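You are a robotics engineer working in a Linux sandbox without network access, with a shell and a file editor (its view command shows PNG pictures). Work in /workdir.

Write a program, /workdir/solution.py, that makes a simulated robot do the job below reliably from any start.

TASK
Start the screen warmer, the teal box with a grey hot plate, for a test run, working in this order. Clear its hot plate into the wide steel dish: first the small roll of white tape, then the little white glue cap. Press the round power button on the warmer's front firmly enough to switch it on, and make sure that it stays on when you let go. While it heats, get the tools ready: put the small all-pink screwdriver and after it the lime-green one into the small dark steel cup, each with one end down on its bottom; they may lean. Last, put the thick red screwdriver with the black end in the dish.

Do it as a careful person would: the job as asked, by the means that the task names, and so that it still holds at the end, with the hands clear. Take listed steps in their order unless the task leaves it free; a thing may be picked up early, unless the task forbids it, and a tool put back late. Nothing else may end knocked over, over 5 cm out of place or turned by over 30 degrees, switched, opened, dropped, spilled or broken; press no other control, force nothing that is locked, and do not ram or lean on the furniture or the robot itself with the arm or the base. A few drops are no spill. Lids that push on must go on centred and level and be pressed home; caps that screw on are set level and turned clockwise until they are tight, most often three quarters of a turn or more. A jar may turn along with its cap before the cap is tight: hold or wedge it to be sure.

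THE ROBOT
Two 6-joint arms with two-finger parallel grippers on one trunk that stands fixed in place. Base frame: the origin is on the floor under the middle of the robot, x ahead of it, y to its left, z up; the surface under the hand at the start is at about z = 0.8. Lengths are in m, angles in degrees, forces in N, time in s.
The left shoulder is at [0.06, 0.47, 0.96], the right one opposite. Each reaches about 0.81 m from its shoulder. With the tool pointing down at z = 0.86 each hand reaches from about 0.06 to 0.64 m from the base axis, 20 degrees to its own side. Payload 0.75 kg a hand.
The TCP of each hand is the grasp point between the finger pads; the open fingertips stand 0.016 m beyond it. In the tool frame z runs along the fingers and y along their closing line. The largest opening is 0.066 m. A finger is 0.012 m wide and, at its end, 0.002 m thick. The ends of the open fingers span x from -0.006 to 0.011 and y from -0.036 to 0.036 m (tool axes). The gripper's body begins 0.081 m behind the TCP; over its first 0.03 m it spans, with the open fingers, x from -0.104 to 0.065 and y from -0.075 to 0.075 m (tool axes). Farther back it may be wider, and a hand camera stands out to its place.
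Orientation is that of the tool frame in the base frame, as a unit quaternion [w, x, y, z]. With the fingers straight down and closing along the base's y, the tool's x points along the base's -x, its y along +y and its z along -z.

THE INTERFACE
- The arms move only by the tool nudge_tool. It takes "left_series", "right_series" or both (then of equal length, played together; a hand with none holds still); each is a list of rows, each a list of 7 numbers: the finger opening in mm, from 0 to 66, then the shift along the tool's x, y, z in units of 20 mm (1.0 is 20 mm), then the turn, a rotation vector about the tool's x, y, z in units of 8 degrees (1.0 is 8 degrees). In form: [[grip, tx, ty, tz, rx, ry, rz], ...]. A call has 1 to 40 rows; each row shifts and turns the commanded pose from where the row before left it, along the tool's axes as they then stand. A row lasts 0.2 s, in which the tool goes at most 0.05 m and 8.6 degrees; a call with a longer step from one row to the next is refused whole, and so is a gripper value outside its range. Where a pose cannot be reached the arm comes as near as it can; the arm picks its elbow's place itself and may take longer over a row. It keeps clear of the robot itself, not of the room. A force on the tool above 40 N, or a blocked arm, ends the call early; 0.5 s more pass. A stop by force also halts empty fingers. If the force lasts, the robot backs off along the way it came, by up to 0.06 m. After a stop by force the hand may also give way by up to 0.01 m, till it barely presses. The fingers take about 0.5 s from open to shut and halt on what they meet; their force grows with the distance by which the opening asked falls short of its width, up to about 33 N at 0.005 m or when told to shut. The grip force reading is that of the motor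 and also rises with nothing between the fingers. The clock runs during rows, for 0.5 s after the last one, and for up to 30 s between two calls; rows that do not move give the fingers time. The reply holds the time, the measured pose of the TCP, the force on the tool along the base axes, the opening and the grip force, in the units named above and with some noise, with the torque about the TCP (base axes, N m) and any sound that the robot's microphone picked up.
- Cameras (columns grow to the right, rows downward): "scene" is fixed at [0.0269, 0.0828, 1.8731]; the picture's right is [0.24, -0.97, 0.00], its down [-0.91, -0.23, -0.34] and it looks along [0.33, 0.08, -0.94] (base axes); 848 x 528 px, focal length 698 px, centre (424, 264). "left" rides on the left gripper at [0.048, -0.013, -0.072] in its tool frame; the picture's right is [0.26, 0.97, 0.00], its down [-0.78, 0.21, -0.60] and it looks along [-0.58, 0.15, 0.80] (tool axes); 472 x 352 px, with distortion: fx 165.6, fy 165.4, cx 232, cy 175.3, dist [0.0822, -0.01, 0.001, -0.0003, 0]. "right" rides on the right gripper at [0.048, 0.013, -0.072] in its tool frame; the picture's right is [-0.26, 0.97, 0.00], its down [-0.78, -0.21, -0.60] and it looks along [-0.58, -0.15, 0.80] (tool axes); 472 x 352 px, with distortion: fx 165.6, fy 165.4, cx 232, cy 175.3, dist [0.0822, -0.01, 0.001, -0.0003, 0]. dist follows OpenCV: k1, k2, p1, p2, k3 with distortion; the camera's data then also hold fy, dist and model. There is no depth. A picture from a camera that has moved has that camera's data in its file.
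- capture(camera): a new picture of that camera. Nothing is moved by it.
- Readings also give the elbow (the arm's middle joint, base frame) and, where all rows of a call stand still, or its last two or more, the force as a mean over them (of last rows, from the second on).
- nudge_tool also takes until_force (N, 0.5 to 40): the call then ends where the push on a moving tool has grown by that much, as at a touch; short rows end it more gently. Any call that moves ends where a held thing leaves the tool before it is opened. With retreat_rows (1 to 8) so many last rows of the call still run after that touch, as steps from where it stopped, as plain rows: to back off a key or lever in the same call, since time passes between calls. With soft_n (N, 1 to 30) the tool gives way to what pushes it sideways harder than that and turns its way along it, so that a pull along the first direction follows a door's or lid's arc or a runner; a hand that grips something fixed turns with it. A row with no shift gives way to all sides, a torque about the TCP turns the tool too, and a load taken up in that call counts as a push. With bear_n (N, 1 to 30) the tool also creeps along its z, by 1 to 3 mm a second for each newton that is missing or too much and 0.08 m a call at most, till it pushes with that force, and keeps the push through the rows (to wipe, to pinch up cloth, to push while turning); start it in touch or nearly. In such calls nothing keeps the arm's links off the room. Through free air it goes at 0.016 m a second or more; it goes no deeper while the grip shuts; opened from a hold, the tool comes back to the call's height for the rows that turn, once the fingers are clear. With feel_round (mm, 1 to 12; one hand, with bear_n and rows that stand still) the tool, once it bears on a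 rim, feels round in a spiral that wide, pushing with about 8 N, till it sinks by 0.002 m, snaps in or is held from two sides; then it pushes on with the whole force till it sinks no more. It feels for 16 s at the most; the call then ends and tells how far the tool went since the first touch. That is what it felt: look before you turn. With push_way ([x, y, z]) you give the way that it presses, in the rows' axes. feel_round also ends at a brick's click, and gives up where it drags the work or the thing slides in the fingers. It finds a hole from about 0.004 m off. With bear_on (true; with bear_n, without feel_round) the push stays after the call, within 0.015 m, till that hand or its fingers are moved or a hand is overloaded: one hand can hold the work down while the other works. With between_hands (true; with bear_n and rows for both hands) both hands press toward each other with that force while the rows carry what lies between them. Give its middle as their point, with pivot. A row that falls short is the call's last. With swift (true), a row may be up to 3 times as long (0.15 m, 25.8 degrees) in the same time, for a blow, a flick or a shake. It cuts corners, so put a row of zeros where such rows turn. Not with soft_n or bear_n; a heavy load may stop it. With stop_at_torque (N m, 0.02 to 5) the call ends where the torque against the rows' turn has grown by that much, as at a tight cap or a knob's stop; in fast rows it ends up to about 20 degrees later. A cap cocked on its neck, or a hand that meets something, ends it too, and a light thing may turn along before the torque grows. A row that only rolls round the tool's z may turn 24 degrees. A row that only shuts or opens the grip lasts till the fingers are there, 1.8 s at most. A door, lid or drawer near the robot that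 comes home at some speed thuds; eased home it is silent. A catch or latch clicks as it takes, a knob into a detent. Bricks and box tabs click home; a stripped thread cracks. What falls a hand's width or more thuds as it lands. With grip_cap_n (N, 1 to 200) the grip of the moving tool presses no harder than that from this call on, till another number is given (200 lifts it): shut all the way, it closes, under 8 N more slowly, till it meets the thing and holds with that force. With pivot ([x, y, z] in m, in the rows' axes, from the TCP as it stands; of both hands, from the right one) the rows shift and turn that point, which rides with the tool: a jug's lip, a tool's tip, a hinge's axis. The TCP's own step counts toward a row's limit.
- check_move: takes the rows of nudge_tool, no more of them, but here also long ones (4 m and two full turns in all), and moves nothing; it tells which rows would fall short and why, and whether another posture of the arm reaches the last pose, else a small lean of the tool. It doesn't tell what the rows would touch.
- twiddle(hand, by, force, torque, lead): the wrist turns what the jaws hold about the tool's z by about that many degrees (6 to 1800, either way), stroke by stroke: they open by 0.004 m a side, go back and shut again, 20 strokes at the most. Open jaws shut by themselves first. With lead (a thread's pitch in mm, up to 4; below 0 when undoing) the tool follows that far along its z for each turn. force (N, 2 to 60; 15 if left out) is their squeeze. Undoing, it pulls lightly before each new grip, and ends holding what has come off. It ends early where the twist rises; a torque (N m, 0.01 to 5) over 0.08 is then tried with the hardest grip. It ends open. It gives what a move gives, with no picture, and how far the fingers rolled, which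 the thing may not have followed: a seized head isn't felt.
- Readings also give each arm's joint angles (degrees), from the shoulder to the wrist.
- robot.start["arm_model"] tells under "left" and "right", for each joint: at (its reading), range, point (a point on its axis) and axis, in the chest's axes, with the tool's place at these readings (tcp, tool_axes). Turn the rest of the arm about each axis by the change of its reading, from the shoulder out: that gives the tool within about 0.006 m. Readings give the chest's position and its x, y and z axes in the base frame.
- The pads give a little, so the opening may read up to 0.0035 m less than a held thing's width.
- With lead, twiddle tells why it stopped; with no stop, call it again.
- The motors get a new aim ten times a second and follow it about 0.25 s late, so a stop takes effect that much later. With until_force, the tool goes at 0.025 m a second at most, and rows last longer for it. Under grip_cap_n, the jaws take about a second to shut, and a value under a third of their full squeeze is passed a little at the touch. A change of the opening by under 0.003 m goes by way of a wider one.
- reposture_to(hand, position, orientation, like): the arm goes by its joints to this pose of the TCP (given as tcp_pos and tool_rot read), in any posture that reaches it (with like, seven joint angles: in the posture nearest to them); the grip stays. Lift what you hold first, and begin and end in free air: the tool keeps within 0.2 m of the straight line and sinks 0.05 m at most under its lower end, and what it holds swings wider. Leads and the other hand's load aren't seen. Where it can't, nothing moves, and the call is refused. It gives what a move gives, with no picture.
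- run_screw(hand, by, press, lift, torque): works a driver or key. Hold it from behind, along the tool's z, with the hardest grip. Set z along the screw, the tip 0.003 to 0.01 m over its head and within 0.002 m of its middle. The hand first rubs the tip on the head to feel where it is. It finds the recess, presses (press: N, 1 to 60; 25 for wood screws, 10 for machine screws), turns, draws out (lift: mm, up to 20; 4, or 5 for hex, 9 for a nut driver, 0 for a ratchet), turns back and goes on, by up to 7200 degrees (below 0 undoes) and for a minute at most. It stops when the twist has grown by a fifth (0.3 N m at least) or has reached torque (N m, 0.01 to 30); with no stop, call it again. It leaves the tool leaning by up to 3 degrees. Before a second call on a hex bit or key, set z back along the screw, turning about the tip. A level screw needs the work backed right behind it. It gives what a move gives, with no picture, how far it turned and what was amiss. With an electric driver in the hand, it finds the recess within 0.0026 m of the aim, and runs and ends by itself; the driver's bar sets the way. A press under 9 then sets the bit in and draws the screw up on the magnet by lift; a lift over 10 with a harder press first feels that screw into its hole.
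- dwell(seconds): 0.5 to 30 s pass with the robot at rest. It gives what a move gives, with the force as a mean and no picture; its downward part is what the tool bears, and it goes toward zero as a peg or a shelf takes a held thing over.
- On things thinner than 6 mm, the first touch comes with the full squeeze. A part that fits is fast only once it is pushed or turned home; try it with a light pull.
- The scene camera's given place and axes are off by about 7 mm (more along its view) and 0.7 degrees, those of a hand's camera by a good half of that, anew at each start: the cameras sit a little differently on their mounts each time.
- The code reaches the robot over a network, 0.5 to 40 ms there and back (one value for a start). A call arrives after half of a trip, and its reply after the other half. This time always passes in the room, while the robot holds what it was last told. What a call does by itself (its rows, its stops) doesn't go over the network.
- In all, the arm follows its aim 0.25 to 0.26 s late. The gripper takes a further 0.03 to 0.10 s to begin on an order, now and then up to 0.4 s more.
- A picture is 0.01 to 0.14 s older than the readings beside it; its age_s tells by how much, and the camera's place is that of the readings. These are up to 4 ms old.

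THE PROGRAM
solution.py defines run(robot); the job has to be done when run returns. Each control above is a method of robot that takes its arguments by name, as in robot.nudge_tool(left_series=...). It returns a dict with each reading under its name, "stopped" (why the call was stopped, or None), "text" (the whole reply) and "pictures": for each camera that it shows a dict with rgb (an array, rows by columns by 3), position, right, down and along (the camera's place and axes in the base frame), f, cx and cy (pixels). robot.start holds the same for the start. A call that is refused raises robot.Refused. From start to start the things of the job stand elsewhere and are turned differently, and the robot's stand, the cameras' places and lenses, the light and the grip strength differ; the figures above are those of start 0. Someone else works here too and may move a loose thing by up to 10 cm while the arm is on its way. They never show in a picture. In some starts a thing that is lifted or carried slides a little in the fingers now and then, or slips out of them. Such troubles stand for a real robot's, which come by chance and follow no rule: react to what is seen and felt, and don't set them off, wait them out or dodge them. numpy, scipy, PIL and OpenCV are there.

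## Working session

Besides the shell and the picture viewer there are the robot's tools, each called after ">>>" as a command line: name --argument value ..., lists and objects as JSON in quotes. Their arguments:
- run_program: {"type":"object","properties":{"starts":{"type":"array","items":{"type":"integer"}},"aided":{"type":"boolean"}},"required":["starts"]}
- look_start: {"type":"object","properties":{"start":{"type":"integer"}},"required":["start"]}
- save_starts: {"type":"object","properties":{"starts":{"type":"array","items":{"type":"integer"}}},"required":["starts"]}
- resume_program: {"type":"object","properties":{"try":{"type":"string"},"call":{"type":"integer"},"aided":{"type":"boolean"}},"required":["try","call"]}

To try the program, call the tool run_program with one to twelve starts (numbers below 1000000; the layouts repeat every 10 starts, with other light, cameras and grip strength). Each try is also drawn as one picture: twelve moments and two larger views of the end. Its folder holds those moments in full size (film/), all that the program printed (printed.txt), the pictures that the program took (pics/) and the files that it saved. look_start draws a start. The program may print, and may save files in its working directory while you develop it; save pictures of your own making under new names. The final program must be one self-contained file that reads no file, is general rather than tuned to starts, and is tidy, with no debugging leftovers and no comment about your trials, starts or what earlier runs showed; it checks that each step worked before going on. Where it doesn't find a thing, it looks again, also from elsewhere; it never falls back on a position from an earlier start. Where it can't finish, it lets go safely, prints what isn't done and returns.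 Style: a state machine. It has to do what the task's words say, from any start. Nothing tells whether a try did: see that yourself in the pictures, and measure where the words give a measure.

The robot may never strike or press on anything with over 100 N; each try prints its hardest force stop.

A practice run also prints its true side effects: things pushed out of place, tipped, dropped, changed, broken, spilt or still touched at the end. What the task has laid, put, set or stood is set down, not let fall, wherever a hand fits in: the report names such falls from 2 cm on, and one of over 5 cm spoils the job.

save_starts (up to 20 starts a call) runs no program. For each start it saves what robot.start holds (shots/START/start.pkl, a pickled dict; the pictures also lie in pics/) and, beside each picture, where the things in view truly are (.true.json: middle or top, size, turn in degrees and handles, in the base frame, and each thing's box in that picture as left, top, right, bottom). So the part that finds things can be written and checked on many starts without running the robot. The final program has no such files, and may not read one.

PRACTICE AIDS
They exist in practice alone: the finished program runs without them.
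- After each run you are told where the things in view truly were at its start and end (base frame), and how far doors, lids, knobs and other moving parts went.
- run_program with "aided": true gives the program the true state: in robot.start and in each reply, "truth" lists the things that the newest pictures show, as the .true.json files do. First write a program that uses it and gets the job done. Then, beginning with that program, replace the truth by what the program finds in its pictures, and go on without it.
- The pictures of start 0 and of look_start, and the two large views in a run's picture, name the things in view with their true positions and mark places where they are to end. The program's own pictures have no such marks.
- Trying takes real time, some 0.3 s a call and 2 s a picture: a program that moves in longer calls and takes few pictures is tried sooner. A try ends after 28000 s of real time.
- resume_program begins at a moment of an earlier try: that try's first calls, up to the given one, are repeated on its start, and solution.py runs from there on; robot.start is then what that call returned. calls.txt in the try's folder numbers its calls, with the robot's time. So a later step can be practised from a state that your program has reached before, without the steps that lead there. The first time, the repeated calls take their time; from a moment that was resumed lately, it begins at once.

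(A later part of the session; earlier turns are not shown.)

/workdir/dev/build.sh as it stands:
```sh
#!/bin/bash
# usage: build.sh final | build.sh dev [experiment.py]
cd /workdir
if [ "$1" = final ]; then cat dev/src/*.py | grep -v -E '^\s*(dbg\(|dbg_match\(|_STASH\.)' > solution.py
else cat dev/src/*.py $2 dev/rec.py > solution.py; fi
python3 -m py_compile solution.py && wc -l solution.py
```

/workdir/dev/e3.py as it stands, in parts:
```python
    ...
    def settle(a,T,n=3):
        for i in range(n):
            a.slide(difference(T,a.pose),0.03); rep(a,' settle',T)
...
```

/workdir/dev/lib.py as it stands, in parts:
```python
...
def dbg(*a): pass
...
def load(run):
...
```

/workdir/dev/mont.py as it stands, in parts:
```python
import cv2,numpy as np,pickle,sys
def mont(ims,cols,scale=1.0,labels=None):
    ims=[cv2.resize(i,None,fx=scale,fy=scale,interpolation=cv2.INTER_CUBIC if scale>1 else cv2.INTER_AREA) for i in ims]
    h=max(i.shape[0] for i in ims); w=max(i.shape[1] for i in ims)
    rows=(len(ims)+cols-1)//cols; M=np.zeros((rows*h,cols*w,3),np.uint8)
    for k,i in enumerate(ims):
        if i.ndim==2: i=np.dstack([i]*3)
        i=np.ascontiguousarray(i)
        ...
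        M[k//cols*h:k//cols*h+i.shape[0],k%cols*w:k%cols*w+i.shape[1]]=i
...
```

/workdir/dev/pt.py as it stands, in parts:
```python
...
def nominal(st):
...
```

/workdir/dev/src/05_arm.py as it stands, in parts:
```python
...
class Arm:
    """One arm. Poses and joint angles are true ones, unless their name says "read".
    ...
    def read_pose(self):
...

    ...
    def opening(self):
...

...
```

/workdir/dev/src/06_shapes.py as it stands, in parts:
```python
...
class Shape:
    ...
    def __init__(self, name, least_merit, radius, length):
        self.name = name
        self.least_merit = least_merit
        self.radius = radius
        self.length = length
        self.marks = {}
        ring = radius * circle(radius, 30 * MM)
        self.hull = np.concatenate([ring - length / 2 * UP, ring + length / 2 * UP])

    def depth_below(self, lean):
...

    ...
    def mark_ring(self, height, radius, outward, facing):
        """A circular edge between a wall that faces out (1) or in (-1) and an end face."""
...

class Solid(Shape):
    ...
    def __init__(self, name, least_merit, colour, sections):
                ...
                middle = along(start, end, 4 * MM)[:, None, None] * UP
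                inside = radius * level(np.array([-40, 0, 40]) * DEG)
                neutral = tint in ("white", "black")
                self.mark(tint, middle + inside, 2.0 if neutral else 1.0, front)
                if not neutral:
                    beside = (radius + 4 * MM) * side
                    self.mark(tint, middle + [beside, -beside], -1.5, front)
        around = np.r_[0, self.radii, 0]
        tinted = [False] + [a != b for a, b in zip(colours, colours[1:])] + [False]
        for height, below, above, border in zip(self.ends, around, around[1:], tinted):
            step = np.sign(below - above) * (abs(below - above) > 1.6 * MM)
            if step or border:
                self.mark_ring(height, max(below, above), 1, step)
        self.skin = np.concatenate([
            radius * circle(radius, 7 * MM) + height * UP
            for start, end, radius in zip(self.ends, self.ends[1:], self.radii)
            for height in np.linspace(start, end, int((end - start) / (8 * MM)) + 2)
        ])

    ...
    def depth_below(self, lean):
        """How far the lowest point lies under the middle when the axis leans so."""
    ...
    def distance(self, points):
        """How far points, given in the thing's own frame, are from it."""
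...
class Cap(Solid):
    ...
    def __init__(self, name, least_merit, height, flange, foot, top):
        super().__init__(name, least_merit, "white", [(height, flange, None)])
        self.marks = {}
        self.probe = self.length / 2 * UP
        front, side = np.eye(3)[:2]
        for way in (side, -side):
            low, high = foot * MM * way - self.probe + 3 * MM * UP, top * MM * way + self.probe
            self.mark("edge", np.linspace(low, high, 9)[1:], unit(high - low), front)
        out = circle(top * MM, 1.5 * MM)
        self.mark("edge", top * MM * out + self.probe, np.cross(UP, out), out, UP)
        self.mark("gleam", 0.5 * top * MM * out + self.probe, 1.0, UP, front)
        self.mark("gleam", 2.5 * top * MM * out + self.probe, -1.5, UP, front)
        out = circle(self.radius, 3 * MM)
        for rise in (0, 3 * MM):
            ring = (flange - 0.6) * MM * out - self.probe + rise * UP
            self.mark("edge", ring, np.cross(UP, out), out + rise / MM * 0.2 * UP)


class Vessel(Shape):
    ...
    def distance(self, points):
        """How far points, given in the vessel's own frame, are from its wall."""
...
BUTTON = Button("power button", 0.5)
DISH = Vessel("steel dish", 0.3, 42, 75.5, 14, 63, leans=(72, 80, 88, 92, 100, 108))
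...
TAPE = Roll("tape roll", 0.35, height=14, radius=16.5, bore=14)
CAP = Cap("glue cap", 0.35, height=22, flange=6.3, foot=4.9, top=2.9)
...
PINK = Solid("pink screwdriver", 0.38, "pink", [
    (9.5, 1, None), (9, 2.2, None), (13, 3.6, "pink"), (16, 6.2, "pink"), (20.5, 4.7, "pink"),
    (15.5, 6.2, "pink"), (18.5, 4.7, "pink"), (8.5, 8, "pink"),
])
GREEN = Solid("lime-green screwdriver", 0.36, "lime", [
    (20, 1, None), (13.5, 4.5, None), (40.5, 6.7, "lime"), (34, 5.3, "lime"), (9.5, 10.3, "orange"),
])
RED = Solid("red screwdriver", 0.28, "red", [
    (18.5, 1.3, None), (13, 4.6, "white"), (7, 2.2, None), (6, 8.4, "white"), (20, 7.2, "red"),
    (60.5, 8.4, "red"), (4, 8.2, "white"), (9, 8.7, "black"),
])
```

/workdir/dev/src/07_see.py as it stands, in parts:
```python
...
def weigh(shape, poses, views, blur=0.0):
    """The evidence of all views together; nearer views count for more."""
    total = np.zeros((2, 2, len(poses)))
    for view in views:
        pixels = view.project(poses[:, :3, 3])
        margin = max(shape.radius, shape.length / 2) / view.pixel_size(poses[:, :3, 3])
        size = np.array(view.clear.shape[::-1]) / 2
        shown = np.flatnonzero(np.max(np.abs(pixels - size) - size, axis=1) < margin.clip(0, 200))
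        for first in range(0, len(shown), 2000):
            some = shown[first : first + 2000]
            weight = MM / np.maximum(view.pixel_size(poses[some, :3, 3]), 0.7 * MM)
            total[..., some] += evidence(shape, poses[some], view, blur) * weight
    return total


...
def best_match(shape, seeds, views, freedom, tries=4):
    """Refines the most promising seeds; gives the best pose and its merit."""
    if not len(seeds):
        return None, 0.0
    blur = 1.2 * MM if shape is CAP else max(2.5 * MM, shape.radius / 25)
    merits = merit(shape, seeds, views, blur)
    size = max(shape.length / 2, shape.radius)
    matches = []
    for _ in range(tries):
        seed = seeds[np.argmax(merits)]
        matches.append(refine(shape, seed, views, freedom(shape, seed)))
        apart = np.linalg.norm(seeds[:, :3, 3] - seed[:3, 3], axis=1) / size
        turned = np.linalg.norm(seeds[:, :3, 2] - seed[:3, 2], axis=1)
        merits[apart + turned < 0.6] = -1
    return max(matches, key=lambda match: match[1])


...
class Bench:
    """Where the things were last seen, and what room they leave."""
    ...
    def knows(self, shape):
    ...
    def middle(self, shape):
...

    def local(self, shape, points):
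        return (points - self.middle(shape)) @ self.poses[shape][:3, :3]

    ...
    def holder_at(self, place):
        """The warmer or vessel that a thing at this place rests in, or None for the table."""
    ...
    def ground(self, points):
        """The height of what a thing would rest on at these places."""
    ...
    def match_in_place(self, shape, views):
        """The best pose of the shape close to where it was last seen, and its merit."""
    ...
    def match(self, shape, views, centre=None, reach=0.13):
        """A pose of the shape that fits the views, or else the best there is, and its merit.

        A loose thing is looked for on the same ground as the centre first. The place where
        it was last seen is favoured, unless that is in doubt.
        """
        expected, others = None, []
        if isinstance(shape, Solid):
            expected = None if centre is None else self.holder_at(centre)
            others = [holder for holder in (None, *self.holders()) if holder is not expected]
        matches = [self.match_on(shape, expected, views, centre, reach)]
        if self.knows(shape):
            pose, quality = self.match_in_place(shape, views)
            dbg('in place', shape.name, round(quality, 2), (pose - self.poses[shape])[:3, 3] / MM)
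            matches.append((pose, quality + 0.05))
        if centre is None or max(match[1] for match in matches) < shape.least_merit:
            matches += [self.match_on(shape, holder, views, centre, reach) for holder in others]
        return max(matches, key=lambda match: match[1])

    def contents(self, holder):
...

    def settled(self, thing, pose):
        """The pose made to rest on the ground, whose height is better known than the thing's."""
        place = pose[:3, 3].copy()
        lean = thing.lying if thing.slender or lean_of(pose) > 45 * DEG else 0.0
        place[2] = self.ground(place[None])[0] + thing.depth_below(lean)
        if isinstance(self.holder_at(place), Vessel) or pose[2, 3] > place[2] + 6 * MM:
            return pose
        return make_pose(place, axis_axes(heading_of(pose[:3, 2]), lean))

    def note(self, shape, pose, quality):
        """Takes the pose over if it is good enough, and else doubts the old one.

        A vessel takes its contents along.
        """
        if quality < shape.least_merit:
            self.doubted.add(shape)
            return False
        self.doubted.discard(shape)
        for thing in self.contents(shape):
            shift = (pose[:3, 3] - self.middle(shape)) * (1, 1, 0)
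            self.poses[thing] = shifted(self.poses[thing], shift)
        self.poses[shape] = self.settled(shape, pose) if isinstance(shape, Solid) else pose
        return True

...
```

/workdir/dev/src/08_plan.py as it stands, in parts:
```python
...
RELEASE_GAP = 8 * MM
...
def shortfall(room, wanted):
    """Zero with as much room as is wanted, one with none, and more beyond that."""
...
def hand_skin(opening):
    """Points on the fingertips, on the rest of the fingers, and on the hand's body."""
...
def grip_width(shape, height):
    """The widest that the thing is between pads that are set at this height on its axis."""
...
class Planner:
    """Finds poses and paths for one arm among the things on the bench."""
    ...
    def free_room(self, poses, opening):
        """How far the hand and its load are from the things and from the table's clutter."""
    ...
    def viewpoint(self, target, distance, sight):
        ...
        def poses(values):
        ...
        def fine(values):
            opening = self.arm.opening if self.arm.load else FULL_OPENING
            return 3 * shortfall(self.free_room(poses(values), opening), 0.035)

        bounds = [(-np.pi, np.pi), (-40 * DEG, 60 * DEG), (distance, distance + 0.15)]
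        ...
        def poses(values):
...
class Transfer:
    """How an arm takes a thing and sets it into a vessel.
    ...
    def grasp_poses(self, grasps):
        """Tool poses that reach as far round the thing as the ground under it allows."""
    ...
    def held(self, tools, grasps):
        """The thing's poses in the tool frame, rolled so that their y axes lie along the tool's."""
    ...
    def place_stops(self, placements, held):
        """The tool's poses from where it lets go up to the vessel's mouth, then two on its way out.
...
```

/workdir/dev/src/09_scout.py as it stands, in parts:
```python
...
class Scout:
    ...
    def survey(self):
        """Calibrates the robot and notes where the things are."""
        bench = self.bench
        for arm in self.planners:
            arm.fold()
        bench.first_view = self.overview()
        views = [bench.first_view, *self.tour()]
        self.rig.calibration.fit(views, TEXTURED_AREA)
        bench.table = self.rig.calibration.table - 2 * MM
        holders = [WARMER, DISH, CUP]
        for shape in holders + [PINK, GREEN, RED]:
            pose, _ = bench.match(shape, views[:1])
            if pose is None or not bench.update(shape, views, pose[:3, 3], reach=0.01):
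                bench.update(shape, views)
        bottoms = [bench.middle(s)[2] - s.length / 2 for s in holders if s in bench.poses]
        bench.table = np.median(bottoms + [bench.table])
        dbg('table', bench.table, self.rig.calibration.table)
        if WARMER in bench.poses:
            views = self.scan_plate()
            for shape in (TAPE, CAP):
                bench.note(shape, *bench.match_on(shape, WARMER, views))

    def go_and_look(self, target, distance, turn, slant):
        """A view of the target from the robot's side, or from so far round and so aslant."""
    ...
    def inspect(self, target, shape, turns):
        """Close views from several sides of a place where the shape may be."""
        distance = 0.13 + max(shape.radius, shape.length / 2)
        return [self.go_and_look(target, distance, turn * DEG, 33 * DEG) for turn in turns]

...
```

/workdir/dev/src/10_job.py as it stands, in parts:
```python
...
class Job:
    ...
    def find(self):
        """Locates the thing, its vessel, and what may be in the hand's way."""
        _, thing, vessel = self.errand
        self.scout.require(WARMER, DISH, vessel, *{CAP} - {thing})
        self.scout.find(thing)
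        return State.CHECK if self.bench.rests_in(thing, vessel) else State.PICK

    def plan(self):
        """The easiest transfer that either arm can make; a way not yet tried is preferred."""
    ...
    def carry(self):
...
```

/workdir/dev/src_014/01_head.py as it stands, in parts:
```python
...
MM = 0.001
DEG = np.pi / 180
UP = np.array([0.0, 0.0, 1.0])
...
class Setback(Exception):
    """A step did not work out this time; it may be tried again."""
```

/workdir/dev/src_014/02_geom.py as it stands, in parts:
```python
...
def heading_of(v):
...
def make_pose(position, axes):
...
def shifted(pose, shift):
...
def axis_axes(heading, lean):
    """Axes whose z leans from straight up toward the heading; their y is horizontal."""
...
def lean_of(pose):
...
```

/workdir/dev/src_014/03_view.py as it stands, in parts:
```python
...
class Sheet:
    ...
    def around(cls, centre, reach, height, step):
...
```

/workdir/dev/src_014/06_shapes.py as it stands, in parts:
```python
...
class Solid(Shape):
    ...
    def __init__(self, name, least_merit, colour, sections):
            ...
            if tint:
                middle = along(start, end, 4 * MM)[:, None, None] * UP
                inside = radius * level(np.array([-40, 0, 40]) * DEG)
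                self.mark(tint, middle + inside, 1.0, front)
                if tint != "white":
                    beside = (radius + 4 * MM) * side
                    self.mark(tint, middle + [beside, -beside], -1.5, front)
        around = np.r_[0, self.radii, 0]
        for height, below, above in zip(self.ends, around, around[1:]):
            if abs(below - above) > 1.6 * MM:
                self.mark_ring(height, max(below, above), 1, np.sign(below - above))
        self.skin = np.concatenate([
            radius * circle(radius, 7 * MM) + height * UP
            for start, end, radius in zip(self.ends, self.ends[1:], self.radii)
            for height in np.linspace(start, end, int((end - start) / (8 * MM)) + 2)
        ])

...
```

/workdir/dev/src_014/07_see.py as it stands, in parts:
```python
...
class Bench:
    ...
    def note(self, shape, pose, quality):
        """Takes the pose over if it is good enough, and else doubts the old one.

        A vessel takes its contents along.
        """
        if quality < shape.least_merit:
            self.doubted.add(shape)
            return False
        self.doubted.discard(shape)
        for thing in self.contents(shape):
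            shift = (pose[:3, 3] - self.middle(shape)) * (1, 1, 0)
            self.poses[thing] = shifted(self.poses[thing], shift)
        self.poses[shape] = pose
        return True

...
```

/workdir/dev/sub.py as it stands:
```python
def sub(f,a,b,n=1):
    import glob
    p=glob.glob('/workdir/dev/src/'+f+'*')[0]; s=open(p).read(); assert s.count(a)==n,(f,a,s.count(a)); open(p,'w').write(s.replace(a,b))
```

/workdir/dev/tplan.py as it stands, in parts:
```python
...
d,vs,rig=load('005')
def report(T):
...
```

```bash
cd /workdir && python3 - <<'P'
exec(open('dev/sub.py').read())
sub('06','''        tinted = [False] + [a != b for a, b in zip(colours, colours[1:])] + [False]
        for height, below, above, border in zip(self.ends, around, around[1:], tinted):
            step = np.sign(below - above) * (abs(below - above) > 1.6 * MM)
            if step or border:
                self.mark_ring(height, max(below, above), 1, step)
''','''        for height, below, above in zip(self.ends, around, around[1:]):
            if abs(below - above) > 1.6 * MM:
                self.mark_ring(height, max(below, above), 1, np.sign(below - above))
''')
sub('06','''        self.length = length
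''','''        self.length = length
        self.size = max(radius, length / 2)
''')
sub('07','margin = max(shape.radius, shape.length / 2) / view','margin = shape.size / view')
sub('07','''    size = max(shape.length / 2, shape.radius)
''','')
sub('07','axis=1) / size','axis=1) / shape.size')
sub('09','''        distance = 0.13 + max(shape.radius, shape.length / 2)
        return [self.go_and_look(target, distance, turn * DEG, 33 * DEG) for turn in turns]''','''        return [self.go_and_look(target, 0.13 + shape.size, t * DEG, 33 * DEG) for t in turns]''')
sub('09','pose[:3, 3], reach=0.01)','pose[:3, 3], 0.3 * shape.length)')
sub('07','''        if self.knows(shape):
            pose, quality = self.match_in_place(shape, views)
            dbg('in place', shape.name, round(quality, 2), (pose - self.poses[shape])[:3, 3] / MM)
            matches.append((pose, quality + 0.05))
''','''        if self.knows(shape):
            matches.append(self.match_in_place(shape, views))
            dbg('in place', shape.name, round(matches[1][1], 2), (matches[1][0] - self.poses[shape])[:3, 3] / MM)
            matches = [
                (pose, quality + 0.05 * self.close_to(shape, pose))
                for pose, quality in matches if pose is not None
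            ]
''')
sub('07','''    def local(self, shape, points):
''','''    def close_to(self, shape, pose):
        return np.linalg.norm(pose[:3, 3] - self.middle(shape)) < 0.3 * shape.length

    def local(self, shape, points):
''')
sub('07','''    def settled(self, thing, pose):
        """The pose made to rest on the ground, whose height is better known than the thing's."""
        place = pose[:3, 3].copy()
        lean = thing.lying if thing.slender or lean_of(pose) > 45 * DEG else 0.0
        place[2] = self.ground(place[None])[0] + thing.depth_below(lean)
        if isinstance(self.holder_at(place), Vessel) or pose[2, 3] > place[2] + 6 * MM:
            return pose
        return make_pose(place, axis_axes(heading_of(pose[:3, 2]), lean))
''','''    def settle(self, thing):
        """Brings a thing to rest on the ground, whose height is better known than its own."""
        pose, place = self.poses[thing], self.middle(thing).copy()
        lean = thing.lying if thing.slender or lean_of(pose) > 45 * DEG else 0.0
        place[2] = self.ground(place[None])[0] + thing.depth_below(lean)
        if pose[2, 3] < place[2] + 6 * MM and not isinstance(self.holder_at(place), Vessel):
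            self.poses[thing] = make_pose(place, axis_axes(heading_of(pose[:3, 2]), lean))
''')
sub('07','self.poses[shape] = self.settled(shape, pose) if isinstance(shape, Solid) else pose','self.poses[shape] = pose')
sub('10','''        self.scout.find(thing)
''','''        self.scout.find(thing)
        self.bench.settle(thing)
''')
sub('06','''        super().__init__(name, least_merit, "white", [(height, flange, None)])
''','''        sections = [(0.4 * height, flange, None), (0.6 * height, (foot + top) / 2, None)]
        super().__init__(name, least_merit, "white", sections)
''')
sub('08','''            return 3 * shortfall(self.free_room(poses(values), opening), 0.035)
''','''            way_down = np.stack([shifted(poses(values), h * UP) for h in (0, 0.04, 0.08)], axis=1)
            return 3 * shortfall(self.free_room(way_down, opening).min(axis=1), 0.035)
''')
P
cat dev/tplan.py; python3 - <<'P'
exec(open('/workdir/dev/lib.py').read()); print(CAP.balance, CAP.ends, grip_width(CAP,CAP.balance))
P
python3 dev/tplan.py 26 2>&1 | head -24 | cut -c1-200
```

```text
exec(open('/workdir/dev/lib.py').read())
exec(open('/workdir/dev/pt.py').read())
import time
d,vs,rig=load('005')
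def report(T):
    P=T.planner; tools,depth=T.grasp_poses(T.grasp[None]); held=T.held(tools,T.grasp[None]); st=T.place_stops(T.placement[None],held)[0]
    def o(p): return f'tilt {180-lean_of(p)/DEG:.0f} zhead {heading_of(p[:3,2])/DEG:.0f} xhead {heading_of(-p[:3,0])/DEG:.0f} yslope {np.arcsin(p[2,1])/DEG:.0f} m {P.chain.margin(P.chain.inverse(p))/DEG:.0f}'
    print('   grasp s',round((T.grasp[0]+T.thing.length/2)*1e3),'ang',round(T.grasp[1]/DEG),'depth',(depth*1e3).round(1),o(tools[0]),'room',(P.room(tools,T.opening(GRASP_GAP),T.thing)*1e3).round(),end='')
    print('   place',(T.placement*[1e3,1e3,57.3,57.3,57.3]).round(),o(st[0]),'room',(P.room(st,T.opening(RELEASE_GAP),T.thing)*1e3).round(),'m',round((P.chain.margin(P.chain.inverse(st))/DEG).min()),end='')
    pl=T.placed(T.placement[None])[0,0]; sk=carry(pl,T.thing.skin)
    print('   wall',round(T.bench.distance(sk,[T.vessel])*1e3),'others',round(T.bench.distance(sk,P.others(T.thing,T.vessel))*1e3))
    return pl
if __name__=='__main__':
  for s in map(int,sys.argv[1:]):
    B=Bench(); B.poses=nominal(s); del B.poses[BUTTON]; print('start',s,B.middle(CUP))
    if s!=int(sys.argv[1]): B.poses.update(keep)
    for th,ve,side in [(TAPE,DISH,'left'),(CAP,DISH,'left'),(PINK,CUP,'right'),(GREEN,CUP,'left'),(RED,DISH,'left')][0 if s==int(sys.argv[1]) else 2:]:
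        t=time.process_time(); Ts=[Transfer(Planner(rig.arms[side],B),th,ve,f) for f in (0,1)]; c=[T.plan() for T in Ts]; T=Ts[np.argmin(c)]; print(th.name,np.round(c,2),f'{time.process_time()-t:.1f}s',end='')
        B.poses[th]=report(T)
    keep={k:B.poses[k] for k in (TAPE,CAP)}
-0.0025848812095032392 [-0.011  -0.0022  0.011 ] 0.0126
start 26 [0.336 0.089 0.826]
tape roll [2.08 2.38] 5.6s   grasp s 10 ang 43 depth [4.9] tilt 43 zhead 92 xhead 92 yslope 0 m 22 room [10.]   place [ -3.  19. -43.   0.   0.] tilt 43 zhead -43 xhead -43 yslope 0 m 10 room [ 3. 13.
glue cap [2.18 2.08] 6.8s   grasp s 9 ang 39 depth [6.1] tilt 39 zhead -169 xhead 11 yslope 0 m 27 room [9.]   place [-11.  46. -60.   0.   0.] tilt 39 zhead -60 xhead 120 yslope 0 m 12 room [ 0.  0. 
pink screwdriver [0.54 0.5 ] 6.0s   grasp s 79 ang 89 depth [5.1] tilt 0 zhead -119 xhead -97 yslope -0 m 21 room [74.]   place [-17.  -1.   4.  35.   4.] tilt 54 zhead 9 xhead -176 yslope -3 m 16 roo
lime-green screwdriver [0.97 0.99] 8.5s   grasp s 83 ang 66 depth [6.3] tilt 21 zhead 36 xhead -144 yslope 0 m 16 room [27.]   place [-14.  10.  29.  17. -25.] tilt 50 zhead -1 xhead 14 yslope -7 m 17
red screwdriver [1.49 1.29] 9.5s   grasp s 77 ang 57 depth [4.6] tilt 32 zhead -14 xhead -14 yslope 0 m 8 room [12.]   place [-54.  16. 146. 108.   6.] tilt 51 zhead -41 xhead -29 yslope -6 m 7 room [
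```

```bash
cd /workdir && cat > /tmp/v.py <<'P'
__name__='x'; exec(open('/workdir/dev/tplan.py').read())
B=Bench(); B.poses=nominal(26); del B.poses[BUTTON]
T=Transfer(Planner(rig.arms['left'],B),TAPE,DISH,0); print(T.plan()); B.poses[TAPE]=report(T)
for hi in (4,2,0,-2):
  CAP.balance=(hi-3.96)*MM
  for f in (0,1):
    T=Transfer(Planner(rig.arms['left'],B),CAP,DISH,f); c=T.plan(); print(hi,f,round(c,2),end=''); report(T)
    tools,depth=T.grasp_poses(T.grasp[None]); held=T.held(tools,T.grasp[None]); st=T.place_stops(T.placement[None],held)[0]
    tips,fing,body=(carry(st[:1],s) for s in hand_skin(round(T.opening(RELEASE_GAP),3)))
    print('      ',[(B.distance(p,[s])*1e3).round() for p in (tips,fing,body) for s in (DISH,TAPE)], 'lowest tip',((carry(tools,hand_skin(0.012)[0])[...,2].min()-.884)*1e3).round(1))
P
python3 /tmp/v.py | sed 's/array//g; s/  */ /g'
```

```text
2.0757980774726517
 grasp s 10 ang 43 depth [4.9] tilt 43 zhead 92 xhead 92 yslope 0 m 22 room [10.] place [ -3. 19. -43. 0. 0.] tilt 43 zhead -43 xhead -43 yslope 0 m 10 room [ 3. 13. 28. 45. 18. 33.] m 10 wall 25 others 100
4 0 1.72 grasp s 15 ang 51 depth [6.3] tilt 51 zhead 123 xhead 123 yslope 0 m 29 room [14.] place [ 32. 26. -32. 0. 0.] tilt 51 zhead -32 xhead -32 yslope 0 m 7 room [ 2. 10. 22. 38. 16. 33.] m 7 wall 14 others 14
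 [([10.]), ([7.]), ([2.]), ([2.]), ([7.]), ([100.])] lowest tip 7.2
4 1 1.97 grasp s 14 ang 43 depth [6.3] tilt 43 zhead -63 xhead 117 yslope 0 m 24 room [10.] place [ -6. 48. -65. 0. 0.] tilt 43 zhead -65 xhead 115 yslope 0 m 12 room [ 0. 2. 19. 38. 8. 27.] m 12 wall 7 others 8
 [([5.]), ([4.]), ([0.]), ([15.]), ([66.]), ([100.])] lowest tip 7.4
2 0 2.16 grasp s 11 ang 57 depth [6.3] tilt 57 zhead -32 xhead -32 yslope 0 m 20 room [9.] place [ 24. 35. -61. 0. 0.] tilt 57 zhead -61 xhead -61 yslope 0 m 9 room [-0. 1. 17. 35. 5. 22.] m 9 wall 13 others 9
 [([6.]), ([0.]), ([-0.]), ([1.]), ([33.]), ([100.])] lowest tip 3.3
2 1 2.07 grasp s 9 ang 38 depth [6.2] tilt 38 zhead 66 xhead -114 yslope 0 m 15 room [9.] place [-13. 46. -59. 0. 0.] tilt 38 zhead -59 xhead 121 yslope 0 m 12 room [ 0. 0. 16. 35. 5. 24.] m 12 wall 8 others 6
 [([5.]), ([4.]), ([0.]), ([12.]), ([57.]), ([100.])] lowest tip 2.5
0 0 2.25 grasp s 10 ang 45 depth [6.2] tilt 45 zhead -70 xhead -70 yslope 0 m 26 room [10.] place [ 14. 44. -47. 0. 0.] tilt 45 zhead -47 xhead -47 yslope 0 m 9 room [-0. 2. 16. 32. 6. 22.] m 9 wall 9 others 8
 [([2.]), ([-0.]), ([-0.]), ([2.]), ([37.]), ([100.])] lowest tip 2.5
0 1 2.09 grasp s 9 ang 38 depth [6.1] tilt 38 zhead -117 xhead 63 yslope 0 m 30 room [9.] place [-13. 46. -59. 0. 0.] tilt 38 zhead -59 xhead 121 yslope 0 m 12 room [ 0. 0. 16. 35. 5. 24.] m 12 wall 8 others 6
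 [([5.]), ([4.]), ([0.]), ([12.]), ([57.]), ([100.])] lowest tip 2.5
-2 0 2.5 grasp s 9 ang 52 depth [4.2] tilt 52 zhead 116 xhead 116 yslope 0 m 28 room [9.] place [ 26. 34. -55. 0. 0.] tilt 52 zhead -55 xhead -55 yslope -0 m 8 room [-0. 2. 17. 34. 6. 22.] m 8 wall 12 others 11
 [([5.]), ([1.]), ([-0.]), ([0.]), ([30.]), ([100.])] lowest tip 2.5
-2 1 2.18 grasp s 9 ang 38 depth [5.9] tilt 38 zhead -180 xhead 0 yslope 0 m 28 room [9.] place [-12. 46. -60. 0. 0.] tilt 38 zhead -60 xhead 120 yslope 0 m 12 room [ 0. 0. 16. 35. 5. 24.] m 12 wall 8 others 6
 [([5.]), ([4.]), ([0.]), ([12.]), ([57.]), ([100.])] lowest tip 2.5
```

```bash
cd /workdir && cat > dev/inject.py <<'P'


# ---- experiment: lose loads on the way
_send=Arm.send; _INJ={}
def _send2(self,aims,**o):
    if not _INJ:
        r=np.random.default_rng(int(abs(self.rig.robot.start['pictures']['scene']['position'][0])*1e6))
        things=[TAPE,CAP,PINK,GREEN,RED]
        for i in r.choice(5,3,replace=False): _INJ[things[i]]=int(r.integers(6,60))
        dbg('INJECT plan',[(k.name,v) for k,v in _INJ.items()])
    sh=self.load and self.load.shape
    if sh in _INJ and _INJ[sh]>0:
        if _INJ[sh]>len(aims): _INJ[sh]-=len(aims)
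        else:
            _send(self,aims[:_INJ[sh]],**o); _INJ[sh]=0
            self.grip=self.opening+0.008; _send(self,[self.aim]*3); self.grip=0.0; _send(self,[self.aim]*3)
            dbg('INJECT dropped',sh.name,self.pose[:3,3],self.opening)
            self.aim,self.lag=self.read_pose(),np.zeros(6)
            raise Setback('injected drop')
    _send(self,aims,**o)
Arm.send=_send2
P
dev/build.sh dev dev/inject.py
```

```text
2343 solution.py
```

>>> run_program --starts '[101,102,103,104,105]' --aided true

```text
start 101: the program ran to its end; ended at 787 s after 329 calls; force stops 1, the hardest at 40 N; side effects: none; picture: runs/016_start101/film.png
truly, at the start (base frame, m): tape roll middle [0.425, 0.58, 0.891], turned -90.0 degrees; steel parts dish middle [0.595, -0.019, 0.821], turned -90.0 degrees; glue cap middle [0.355, 0.58, 0.895], turned -90.0 degrees; screen warmer key middle [0.313, 0.57, 0.837], slid to -0.0 (shut 0.0, open 0.002); pink screwdriver middle [0.498, -0.232, 0.806], turned 83.0 degrees; steel rinse cup middle [0.426, 0.064, 0.826], turned 59.0 degrees; green screwdriver middle [0.383, 0.239, 0.807], turned -144.0 degrees; red screwdriver middle [0.499, 0.164, 0.808], turned -104.0 degrees; bottle cap middle [0.36, -0.494, 0.98], turned -152.0 degrees; alcohol bottle middle [0.36, -0.494, 0.893], turned -152.0 degrees; microfibre cloth middle [0.438, -0.424, 0.805], its own corners [[0.376, -0.418, 0.803], [0.391, -0.463, 0.804], [0.496, -0.44, 0.806], [0.473, -0.374, 0.803]], 44% lying open; black wrapper middle [0.437, -0.499, 0.8], its own corners [[0.399, -0.48, 0.8], [0.409, -0.534, 0.8], [0.476, -0.518, 0.8], [0.465, -0.465, 0.801]], 100% lying open; camera module middle [0.475, -0.449, 0.806],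 turned -115.0 degrees; broad tweezer leg middle [0.362, -0.365, 0.81], turned to -0.0 degrees (shut 0.0, open 4.0); old battery middle [0.49, -0.432, 0.802], turned -124.0 degrees; broad tweezers middle [0.36, -0.367, 0.806], turned -125.0 degrees
truly, at the end (base frame, m): tape roll middle [0.567, 0.021, 0.821], turned -6.0 degrees; steel parts dish middle [0.597, -0.009, 0.821], turned -81.0 degrees; glue cap middle [0.589, 0.041, 0.819], turned 115.0 degrees; pink screwdriver middle [0.498, -0.232, 0.806], turned 83.0 degrees; steel rinse cup middle [0.426, 0.064, 0.826], turned 59.0 degrees; green screwdriver middle [0.383, 0.239, 0.807], turned -144.0 degrees; red screwdriver middle [0.499, 0.164, 0.808], turned -104.0 degrees; screen warmer middle [0.39, 0.65, 0.842], turned -90.0 degrees; main board middle [0.35, -0.83, 0.801], turned -78.0 degrees; screen warmer cord middle [0.365, 0.913, 0.81]; red lead middle [0.476, -0.598, 0.805]; pliers middle [0.35, -0.958, 0.808], turned -10.0 degrees
truly, parts that move: screen warmer key slides from 0 (shut) to 2 (open) mm: -0 at the start, -0 to -0 on the way, -0 at the end; broad tweezer leg turns from 0 (shut) to 4 (open) degrees: -0 at the start, -0 to -0 on the way, -0 at the end; green swivel cap turns from 0 (shut) to 360 (open) degrees: 0 at the start, 0 to 0 on the way, 0 at the end; gold swivel cap turns from 0 (shut) to 360 (open) degrees: 0.1 at the start, 0.1 to 0.1 on the way, 0.1 at the end; red swivel cap turns from 0 (shut) to 360 (open) degrees: -0 at the start, -0 to -0 on the way, -0 at the end; fine tweezer leg turns from 0 (shut) to 6 (open) degrees: -0 at the start, -0 to -0 on the way, -0 at the end; pink swivel cap turns from 0 (shut) to 360 (open) degrees: -0 at the start, -0 to -0 on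 the way, -0 at the end; battery starter key slides from 0 (shut) to 2 (open) mm: -0 at the start, -0 to -0 on the way, -0 at the end
Setback while trying to put the tape roll in the dish: injected drop
Setback while trying to put the glue cap in the dish: the glue cap is no longer where it was
Setback while trying to put the glue cap in the dish: the glue cap is no longer where it was
Setback while trying to put the glue cap in the dish: the glue cap is no longer where it was
Setback while trying to put the glue cap in the dish: injected drop
Setback while trying to put the glue cap in the dish: the glue cap is not seen resting in the steel dish
Setback while trying to put the glue cap in the dish: the glue cap is no longer where it was
Setback while trying to put the glue cap in the dish: the left arm stopped in row 22 (left hand): the force on the tool passed its limit at 40 N (the readings are from after the stop); the commanded pose is now the measured one
Not done: put the glue cap in the dish; switch the warmer on; put the pink screwdriver in the cup; put the lime-green screwdriver in the cup; put the red screwdriver in the dish.

start 102: the program ran to its end; ended at 2379 s after 886 calls; force stops 0; side effects: none; picture: runs/016_start102/film.png
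truly, at the start (base frame, m): tape roll middle [0.425, 0.58, 0.891], turned -90.0 degrees; steel parts dish middle [0.595, -0.019, 0.821], turned -90.0 degrees; glue cap middle [0.355, 0.58, 0.895], turned -90.0 degrees; screen warmer key middle [0.313, 0.57, 0.837], slid to -0.0 (shut 0.0, open 0.002); pink screwdriver middle [0.498, -0.232, 0.806], turned 83.0 degrees; steel rinse cup middle [0.414, 0.087, 0.826], turned -110.0 degrees; green screwdriver middle [0.383, 0.239, 0.807], turned -144.0 degrees; red screwdriver middle [0.499, 0.164, 0.808], turned -104.0 degrees; bottle cap middle [0.36, -0.494, 0.98], turned -152.0 degrees; alcohol bottle middle [0.36, -0.494, 0.893], turned -152.0 degrees; microfibre cloth middle [0.438, -0.424, 0.805], its own corners [[0.376, -0.418, 0.803], [0.391, -0.463, 0.804], [0.496, -0.44, 0.806], [0.473, -0.374, 0.803]], 44% lying open; black wrapper middle [0.437, -0.499, 0.8], its own corners [[0.399, -0.48, 0.8], [0.409, -0.534, 0.8], [0.476, -0.518, 0.8], [0.465, -0.465, 0.801]], 100% lying open; camera module middle [0.475, -0.449, 0.806], turned -115.0 degrees; broad tweezer leg middle [0.362, -0.365, 0.81], turned to -0.0 degrees (shut 0.0, open 4.0); old battery middle [0.49, -0.432, 0.802], turned -124.0 degrees; broad tweezers middle [0.36, -0.367, 0.806], turned -125.0 degrees
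truly, at the end (base frame, m): tape roll middle [0.564, 0.016, 0.821], turned 92.0 degrees; steel parts dish middle [0.595, -0.016, 0.821], turned -88.0 degrees; glue cap middle [0.61, 0.023, 0.819], turned -171.0 degrees; pink screwdriver middle [0.428, 0.093, 0.843], turned 148.0 degrees; steel rinse cup middle [0.414, 0.087, 0.826], turned -109.0 degrees; green screwdriver middle [0.414, 0.101, 0.845], turned 135.0 degrees; red screwdriver middle [0.614, -0.002, 0.835], turned 117.0 degrees; screen warmer middle [0.39, 0.65, 0.842], turned -90.0 degrees; alcohol bottle middle [0.36, -0.494, 0.893], turned -152.0 degrees; main board middle [0.35, -0.83, 0.801], turned -78.0 degrees; screen warmer cord middle [0.366, 0.913, 0.81]; pliers middle [0.35, -0.958, 0.808], turned -10.0 degrees; red lead middle [0.476, -0.598, 0.805]; black wrapper middle [0.437, -0.499, 0.8], its own corners [[0.399, -0.48, 0.8], [0.409, -0.534, 0.8], [0.476, -0.518, 0.8], [0.465, -0.465, 0.801]], 100% lying open
truly, parts that move: screen warmer key slides from 0 (shut) to 2 (open) mm: -0 at the start, -0 to 1.5 on the way, -0 at the end; broad tweezer leg turns from 0 (shut) to 4 (open) degrees: -0 at the start, -0 to -0 on the way, -0 at the end; green swivel cap turns from 0 (shut) to 360 (open) degrees: 0 at the start, 0 to 5.1 on the way, 4.9 at the end; gold swivel cap turns from 0 (shut) to 360 (open) degrees: 0.1 at the start, 0.1 to 0.1 on the way, 0.1 at the end; red swivel cap turns from 0 (shut) to 360 (open) degrees: -0 at the start, -4.8 to -0 on the way, -4.8 at the end; fine tweezer leg turns from 0 (shut) to 6 (open) degrees: -0 at the start, -0 to -0 on the way, -0 at the end; pink swivel cap turns from 0 (shut) to 360 (open) degrees: -0 at the start, -2.5 to 0.7 on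 the way, 0.4 at the end; battery starter key slides from 0 (shut) to 2 (open) mm: -0 at the start, -0 to -0 on the way, -0 at the end
Setback while trying to put the glue cap in the dish: injected drop
Setback while trying to put the glue cap in the dish: the glue cap is not seen resting in the steel dish
Setback while trying to put the glue cap in the dish: the glue cap is not to be seen
Setback while trying to put the glue cap in the dish: the glue cap is not seen resting in the steel dish
Setback while trying to switch the warmer on: the warmer did not stay on
Setback while trying to put the pink screwdriver in the cup: injected drop
Setback while trying to put the lime-green screwdriver in the cup: injected drop
Setback while trying to put the red screwdriver in the dish: the glue cap is not seen resting in the steel dish
Setback while trying to put the glue cap in the dish: the glue cap is not to be seen
Setback while trying to put the glue cap in the dish: the glue cap is not to be seen
Setback while trying to put the glue cap in the dish: the glue cap is not to be seen
Not done: put the glue cap in the dish.

start 103: the program ran to its end; ended at 868 s after 366 calls; force stops 0; side effects: none; picture: runs/016_start103/film.png
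truly, at the start (base frame, m): tape roll middle [0.425, 0.58, 0.891], turned -90.0 degrees; steel parts dish middle [0.595, -0.019, 0.821], turned -90.0 degrees; glue cap middle [0.355, 0.58, 0.895], turned -90.0 degrees; screen warmer key middle [0.313, 0.57, 0.837], slid to -0.0 (shut 0.0, open 0.002); pink screwdriver middle [0.498, -0.232, 0.806], turned 83.0 degrees; steel rinse cup middle [0.374, 0.125, 0.826], turned 124.0 degrees; green screwdriver middle [0.383, 0.239, 0.807], turned -144.0 degrees; red screwdriver middle [0.499, 0.164, 0.808], turned -104.0 degrees; bottle cap middle [0.36, -0.494, 0.98], turned -152.0 degrees; alcohol bottle middle [0.36, -0.494, 0.893], turned -152.0 degrees; microfibre cloth middle [0.438, -0.424, 0.805], its own corners [[0.376, -0.418, 0.803], [0.391, -0.463, 0.804], [0.496, -0.44, 0.806], [0.473, -0.374, 0.803]], 44% lying open; black wrapper middle [0.437, -0.499, 0.8], its own corners [[0.399, -0.48, 0.8], [0.409, -0.534, 0.8], [0.476, -0.518, 0.8], [0.465, -0.465, 0.801]], 100% lying open; camera module middle [0.475, -0.449, 0.806], turned -115.0 degrees; broad tweezer leg middle [0.362, -0.365, 0.81], turned to -0.0 degrees (shut 0.0, open 4.0); old battery middle [0.49, -0.432, 0.802], turned -124.0 degrees; broad tweezers middle [0.36, -0.367, 0.806], turned -125.0 degrees
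truly, at the end (base frame, m): tape roll middle [0.571, -0.033, 0.821], turned 52.0 degrees; steel parts dish middle [0.595, -0.019, 0.821], turned -90.0 degrees; glue cap middle [0.594, 0.007, 0.825], turned -40.0 degrees; screen warmer key middle [0.313, 0.57, 0.837], slid to -0.0 (shut 0.0, open 0.002); pink screwdriver middle [0.385, 0.134, 0.843], turned -47.0 degrees; steel rinse cup middle [0.374, 0.124, 0.826], turned 124.0 degrees; green screwdriver middle [0.386, 0.113, 0.846], turned -121.0 degrees; red screwdriver middle [0.606, -0.046, 0.835], turned 157.0 degrees; bottle cap middle [0.36, -0.494, 0.98], turned -152.0 degrees; alcohol bottle middle [0.36, -0.494, 0.893], turned -152.0 degrees; screen warmer middle [0.39, 0.65, 0.842], turned -90.0 degrees; main board middle [0.35, -0.83, 0.801], turned -78.0 degrees; screen warmer cord middle [0.366, 0.913, 0.81]; red lead middle [0.476, -0.598, 0.805]; pliers middle [0.35, -0.958, 0.808], turned -10.0 degrees; black wrapper middle [0.437, -0.499, 0.8], its own corners [[0.399, -0.48, 0.8], [0.409, -0.534, 0.8], [0.476, -0.518, 0.8], [0.465, -0.465, 0.801]], 100% lying open
truly, parts that move: screen warmer key slides from 0 (shut) to 2 (open) mm: -0 at the start, -0 to 1.5 on the way, -0 at the end; broad tweezer leg turns from 0 (shut) to 4 (open) degrees: -0 at the start, -0 to -0 on the way, -0 at the end; gold swivel cap turns from 0 (shut) to 360 (open) degrees: 0.1 at the start, 0.1 to 0.1 on the way, 0.1 at the end; fine tweezer leg turns from 0 (shut) to 6 (open) degrees: -0 at the start, -0 to -0 on the way, -0 at the end; pink swivel cap turns from 0 (shut) to 360 (open) degrees: -0 at the start, -4 to -0 on the way, -3.9 at the end; battery starter key slides from 0 (shut) to 2 (open) mm: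 -0 at the start, -0 to -0 on the way, -0 at the end; green swivel cap turns from 0 (shut) to 360 (open) degrees: 0 at the start, 0 to 4.9 on the way, 3.8 at the end; red swivel cap turns from 0 (shut) to 360 (open) degrees: -0 at the start, -5.7 to 1.9 on the way, 0.7 at the end
Setback while trying to put the tape roll in the dish: injected drop
Setback while trying to put the lime-green screwdriver in the cup: injected drop
Setback while trying to put the red screwdriver in the dish: injected drop
The job is done.

start 104: the program ran to its end; ended at 1110 s after 505 calls; force stops 0; side effects: none; picture: runs/016_start104/film.png
truly, at the start (base frame, m): tape roll middle [0.425, 0.58, 0.891], turned -90.0 degrees; steel parts dish middle [0.595, -0.019, 0.821], turned -90.0 degrees; glue cap middle [0.355, 0.58, 0.895], turned -90.0 degrees; screen warmer key middle [0.313, 0.57, 0.837], slid to -0.0 (shut 0.0, open 0.002); pink screwdriver middle [0.498, -0.232, 0.806], turned 83.0 degrees; steel rinse cup middle [0.439, 0.067, 0.826], turned 26.0 degrees; green screwdriver middle [0.383, 0.239, 0.807], turned -144.0 degrees; red screwdriver middle [0.499, 0.163, 0.808], turned -104.0 degrees; screen film middle [0.344, -0.078, 0.811], turned -172.0 degrees; opened phone middle [0.344, -0.075, 0.807], turned 8.0 degrees; speaker mesh middle [0.323, -0.188, 0.803], turned -142.0 degrees; green swivel cap middle [0.336, 0.204, 0.81], turned to 0.0 degrees (shut 0.0, open 360.0); silicone repair mat middle [0.378, -0.163, 0.802], turned -90.0 degrees; phone back cover middle [0.48, -0.077, 0.808], turned 94.0 degrees; gold screwdriver middle [0.431, 0.33, 0.806], turned 11.0 degrees; red swivel cap middle [0.43, 0.18, 0.809], turned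 to -0.0 degrees (shut 0.0, open 360.0)
truly, at the end (base frame, m): tape roll middle [0.583, 0.014, 0.821], turned 141.0 degrees; steel parts dish middle [0.592, -0.01, 0.821], turned -89.0 degrees; glue cap middle [0.592, 0.039, 0.819], turned 95.0 degrees; screen warmer key middle [0.315, 0.569, 0.837], slid to -0.0 (shut 0.0, open 0.002); pink screwdriver middle [0.449, 0.081, 0.843], turned -59.0 degrees; steel rinse cup middle [0.44, 0.069, 0.826], turned 23.0 degrees; green screwdriver middle [0.435, 0.057, 0.845], turned -128.0 degrees; red screwdriver middle [0.608, -0.035, 0.835], turned 172.0 degrees; screen warmer middle [0.391, 0.65, 0.842], turned -90.0 degrees; main board middle [0.35, -0.83, 0.801], turned -78.0 degrees; screen warmer cord middle [0.366, 0.912, 0.81]; pliers middle [0.349, -0.958, 0.808], turned -10.0 degrees; red lead middle [0.476, -0.598, 0.805]
truly, parts that move: screen warmer key slides from 0 (shut) to 2 (open) mm: -0 at the start, -0 to 1.5 on the way, -0 at the end; green swivel cap turns from 0 (shut) to 360 (open) degrees: 0 at the start, -1.8 to 0 on the way, 0 at the end; red swivel cap turns from 0 (shut) to 360 (open) degrees: -0 at the start, -0 to 9.5 on the way, 9 at the end; gold swivel cap turns from 0 (shut) to 360 (open) degrees: 0.1 at the start, 0.1 to 0.1 on the way, 0.1 at the end; broad tweezer leg turns from 0 (shut) to 4 (open) degrees: -0 at the start, -0 to -0 on the way, -0 at the end; fine tweezer leg turns from 0 (shut) to 6 (open) degrees: -0 at the start, -0 to -0 on the way, -0 at the end; pink swivel cap turns from 0 (shut) to 360 (open) degrees: -0 at the start, -2.8 to -0 on the way, -0.4 at the end; battery starter key slides from 0 (shut) to 2 (open) mm: -0 at the start, -0 to -0 on the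 way, -0 at the end
Setback while trying to put the glue cap in the dish: the glue cap is no longer where it was
Setback while trying to put the glue cap in the dish: the glue cap is no longer where it was
Setback while trying to put the glue cap in the dish: the glue cap is no longer where it was
Setback while trying to put the glue cap in the dish: the fingers missed the glue cap
Setback while trying to switch the warmer on: the warmer did not stay on
Setback while trying to put the pink screwdriver in the cup: injected drop
Setback while trying to put the lime-green screwdriver in the cup: injected drop
Setback while trying to put the red screwdriver in the dish: injected drop
The job is done.

start 105: the program ran to its end; ended at 888 s after 382 calls; force stops 1, the hardest at 40 N; side effects: none; picture: runs/016_start105/film.png
truly, at the start (base frame, m): tape roll middle [0.425, 0.58, 0.891], turned -90.0 degrees; steel parts dish middle [0.595, -0.019, 0.821], turned -90.0 degrees; glue cap middle [0.355, 0.58, 0.895], turned -90.0 degrees; screen warmer key middle [0.313, 0.57, 0.837], slid to -0.0 (shut 0.0, open 0.002); pink screwdriver middle [0.498, -0.232, 0.806], turned 83.0 degrees; steel rinse cup middle [0.336, 0.101, 0.826], turned -19.0 degrees; green screwdriver middle [0.383, 0.239, 0.807], turned -144.0 degrees; red screwdriver middle [0.499, 0.163, 0.808], turned -104.0 degrees; screen film middle [0.344, -0.078, 0.811], turned -172.0 degrees; opened phone middle [0.344, -0.075, 0.807], turned 8.0 degrees; speaker mesh middle [0.323, -0.188, 0.803], turned -142.0 degrees; silicone repair mat middle [0.378, -0.163, 0.802], turned -90.0 degrees; green swivel cap middle [0.336, 0.204, 0.81], turned to 0.0 degrees (shut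 0.0, open 360.0); phone back cover middle [0.48, -0.077, 0.808], turned 94.0 degrees; gold screwdriver middle [0.431, 0.33, 0.806], turned 11.0 degrees; red swivel cap middle [0.43, 0.18, 0.809], turned to -0.0 degrees (shut 0.0, open 360.0)
truly, at the end (base frame, m): tape roll middle [0.574, -0.025, 0.821], turned -132.0 degrees; steel parts dish middle [0.595, -0.019, 0.821], turned -90.0 degrees; screen warmer key middle [0.313, 0.57, 0.837], slid to -0.0 (shut 0.0, open 0.002); pink screwdriver middle [0.35, 0.107, 0.843], turned 59.0 degrees; steel rinse cup middle [0.336, 0.101, 0.826], turned -19.0 degrees; green screwdriver middle [0.345, 0.092, 0.845], turned -55.0 degrees; red screwdriver middle [0.601, -0.046, 0.835], turned 159.0 degrees; screen warmer middle [0.39, 0.65, 0.842], turned -90.0 degrees; alcohol bottle middle [0.36, -0.494, 0.893], turned -152.0 degrees; main board middle [0.35, -0.83, 0.801], turned -78.0 degrees; screen warmer cord middle [0.366, 0.912, 0.81]; red lead middle [0.476, -0.598, 0.805]; pliers middle [0.349, -0.958, 0.808], turned -10.0 degrees; black wrapper middle [0.437, -0.499, 0.8], its own corners [[0.398, -0.48, 0.8], [0.409, -0.534, 0.8], [0.476, -0.518, 0.8], [0.465, -0.465, 0.801]], 100% lying open
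truly, parts that move: screen warmer key slides from 0 (shut) to 2 (open) mm: -0 at the start, -0 to 1.5 on the way, -0 at the end; green swivel cap turns from 0 (shut) to 360 (open) degrees: 0 at the start, -4.3 to 0 on the way, -4.3 at the end; red swivel cap turns from 0 (shut) to 360 (open) degrees: -0 at the start, -1.2 to 2.2 on the way, 2.2 at the end; gold swivel cap turns from 0 (shut) to 360 (open) degrees: 0.1 at the start, 0.1 to 0.1 on the way, 0.1 at the end; broad tweezer leg turns from 0 (shut) to 4 (open) degrees: -0 at the start, -0 to -0 on the way, -0 at the end; fine tweezer leg turns from 0 (shut) to 6 (open) degrees: -0 at the start, -0 to -0 on the way, -0 at the end; pink swivel cap turns from 0 (shut) to 360 (open) degrees: -0 at the start, -0 to 0.3 on the way, 0.3 at the end; battery starter key slides from 0 (shut) to 2 (open) mm: -0 at the start, -0 to -0 on the way, -0 at the end
Setback while trying to put the tape roll in the dish: the right arm stopped in row 3 (right hand): the force on the tool passed its limit at 40 N (the readings are from after the stop); the commanded pose is now the measured one
Setback while trying to put the tape roll in the dish: injected drop
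Setback while trying to put the glue cap in the dish: injected drop
Setback while trying to put the red screwdriver in the dish: injected drop
The job is done.
```

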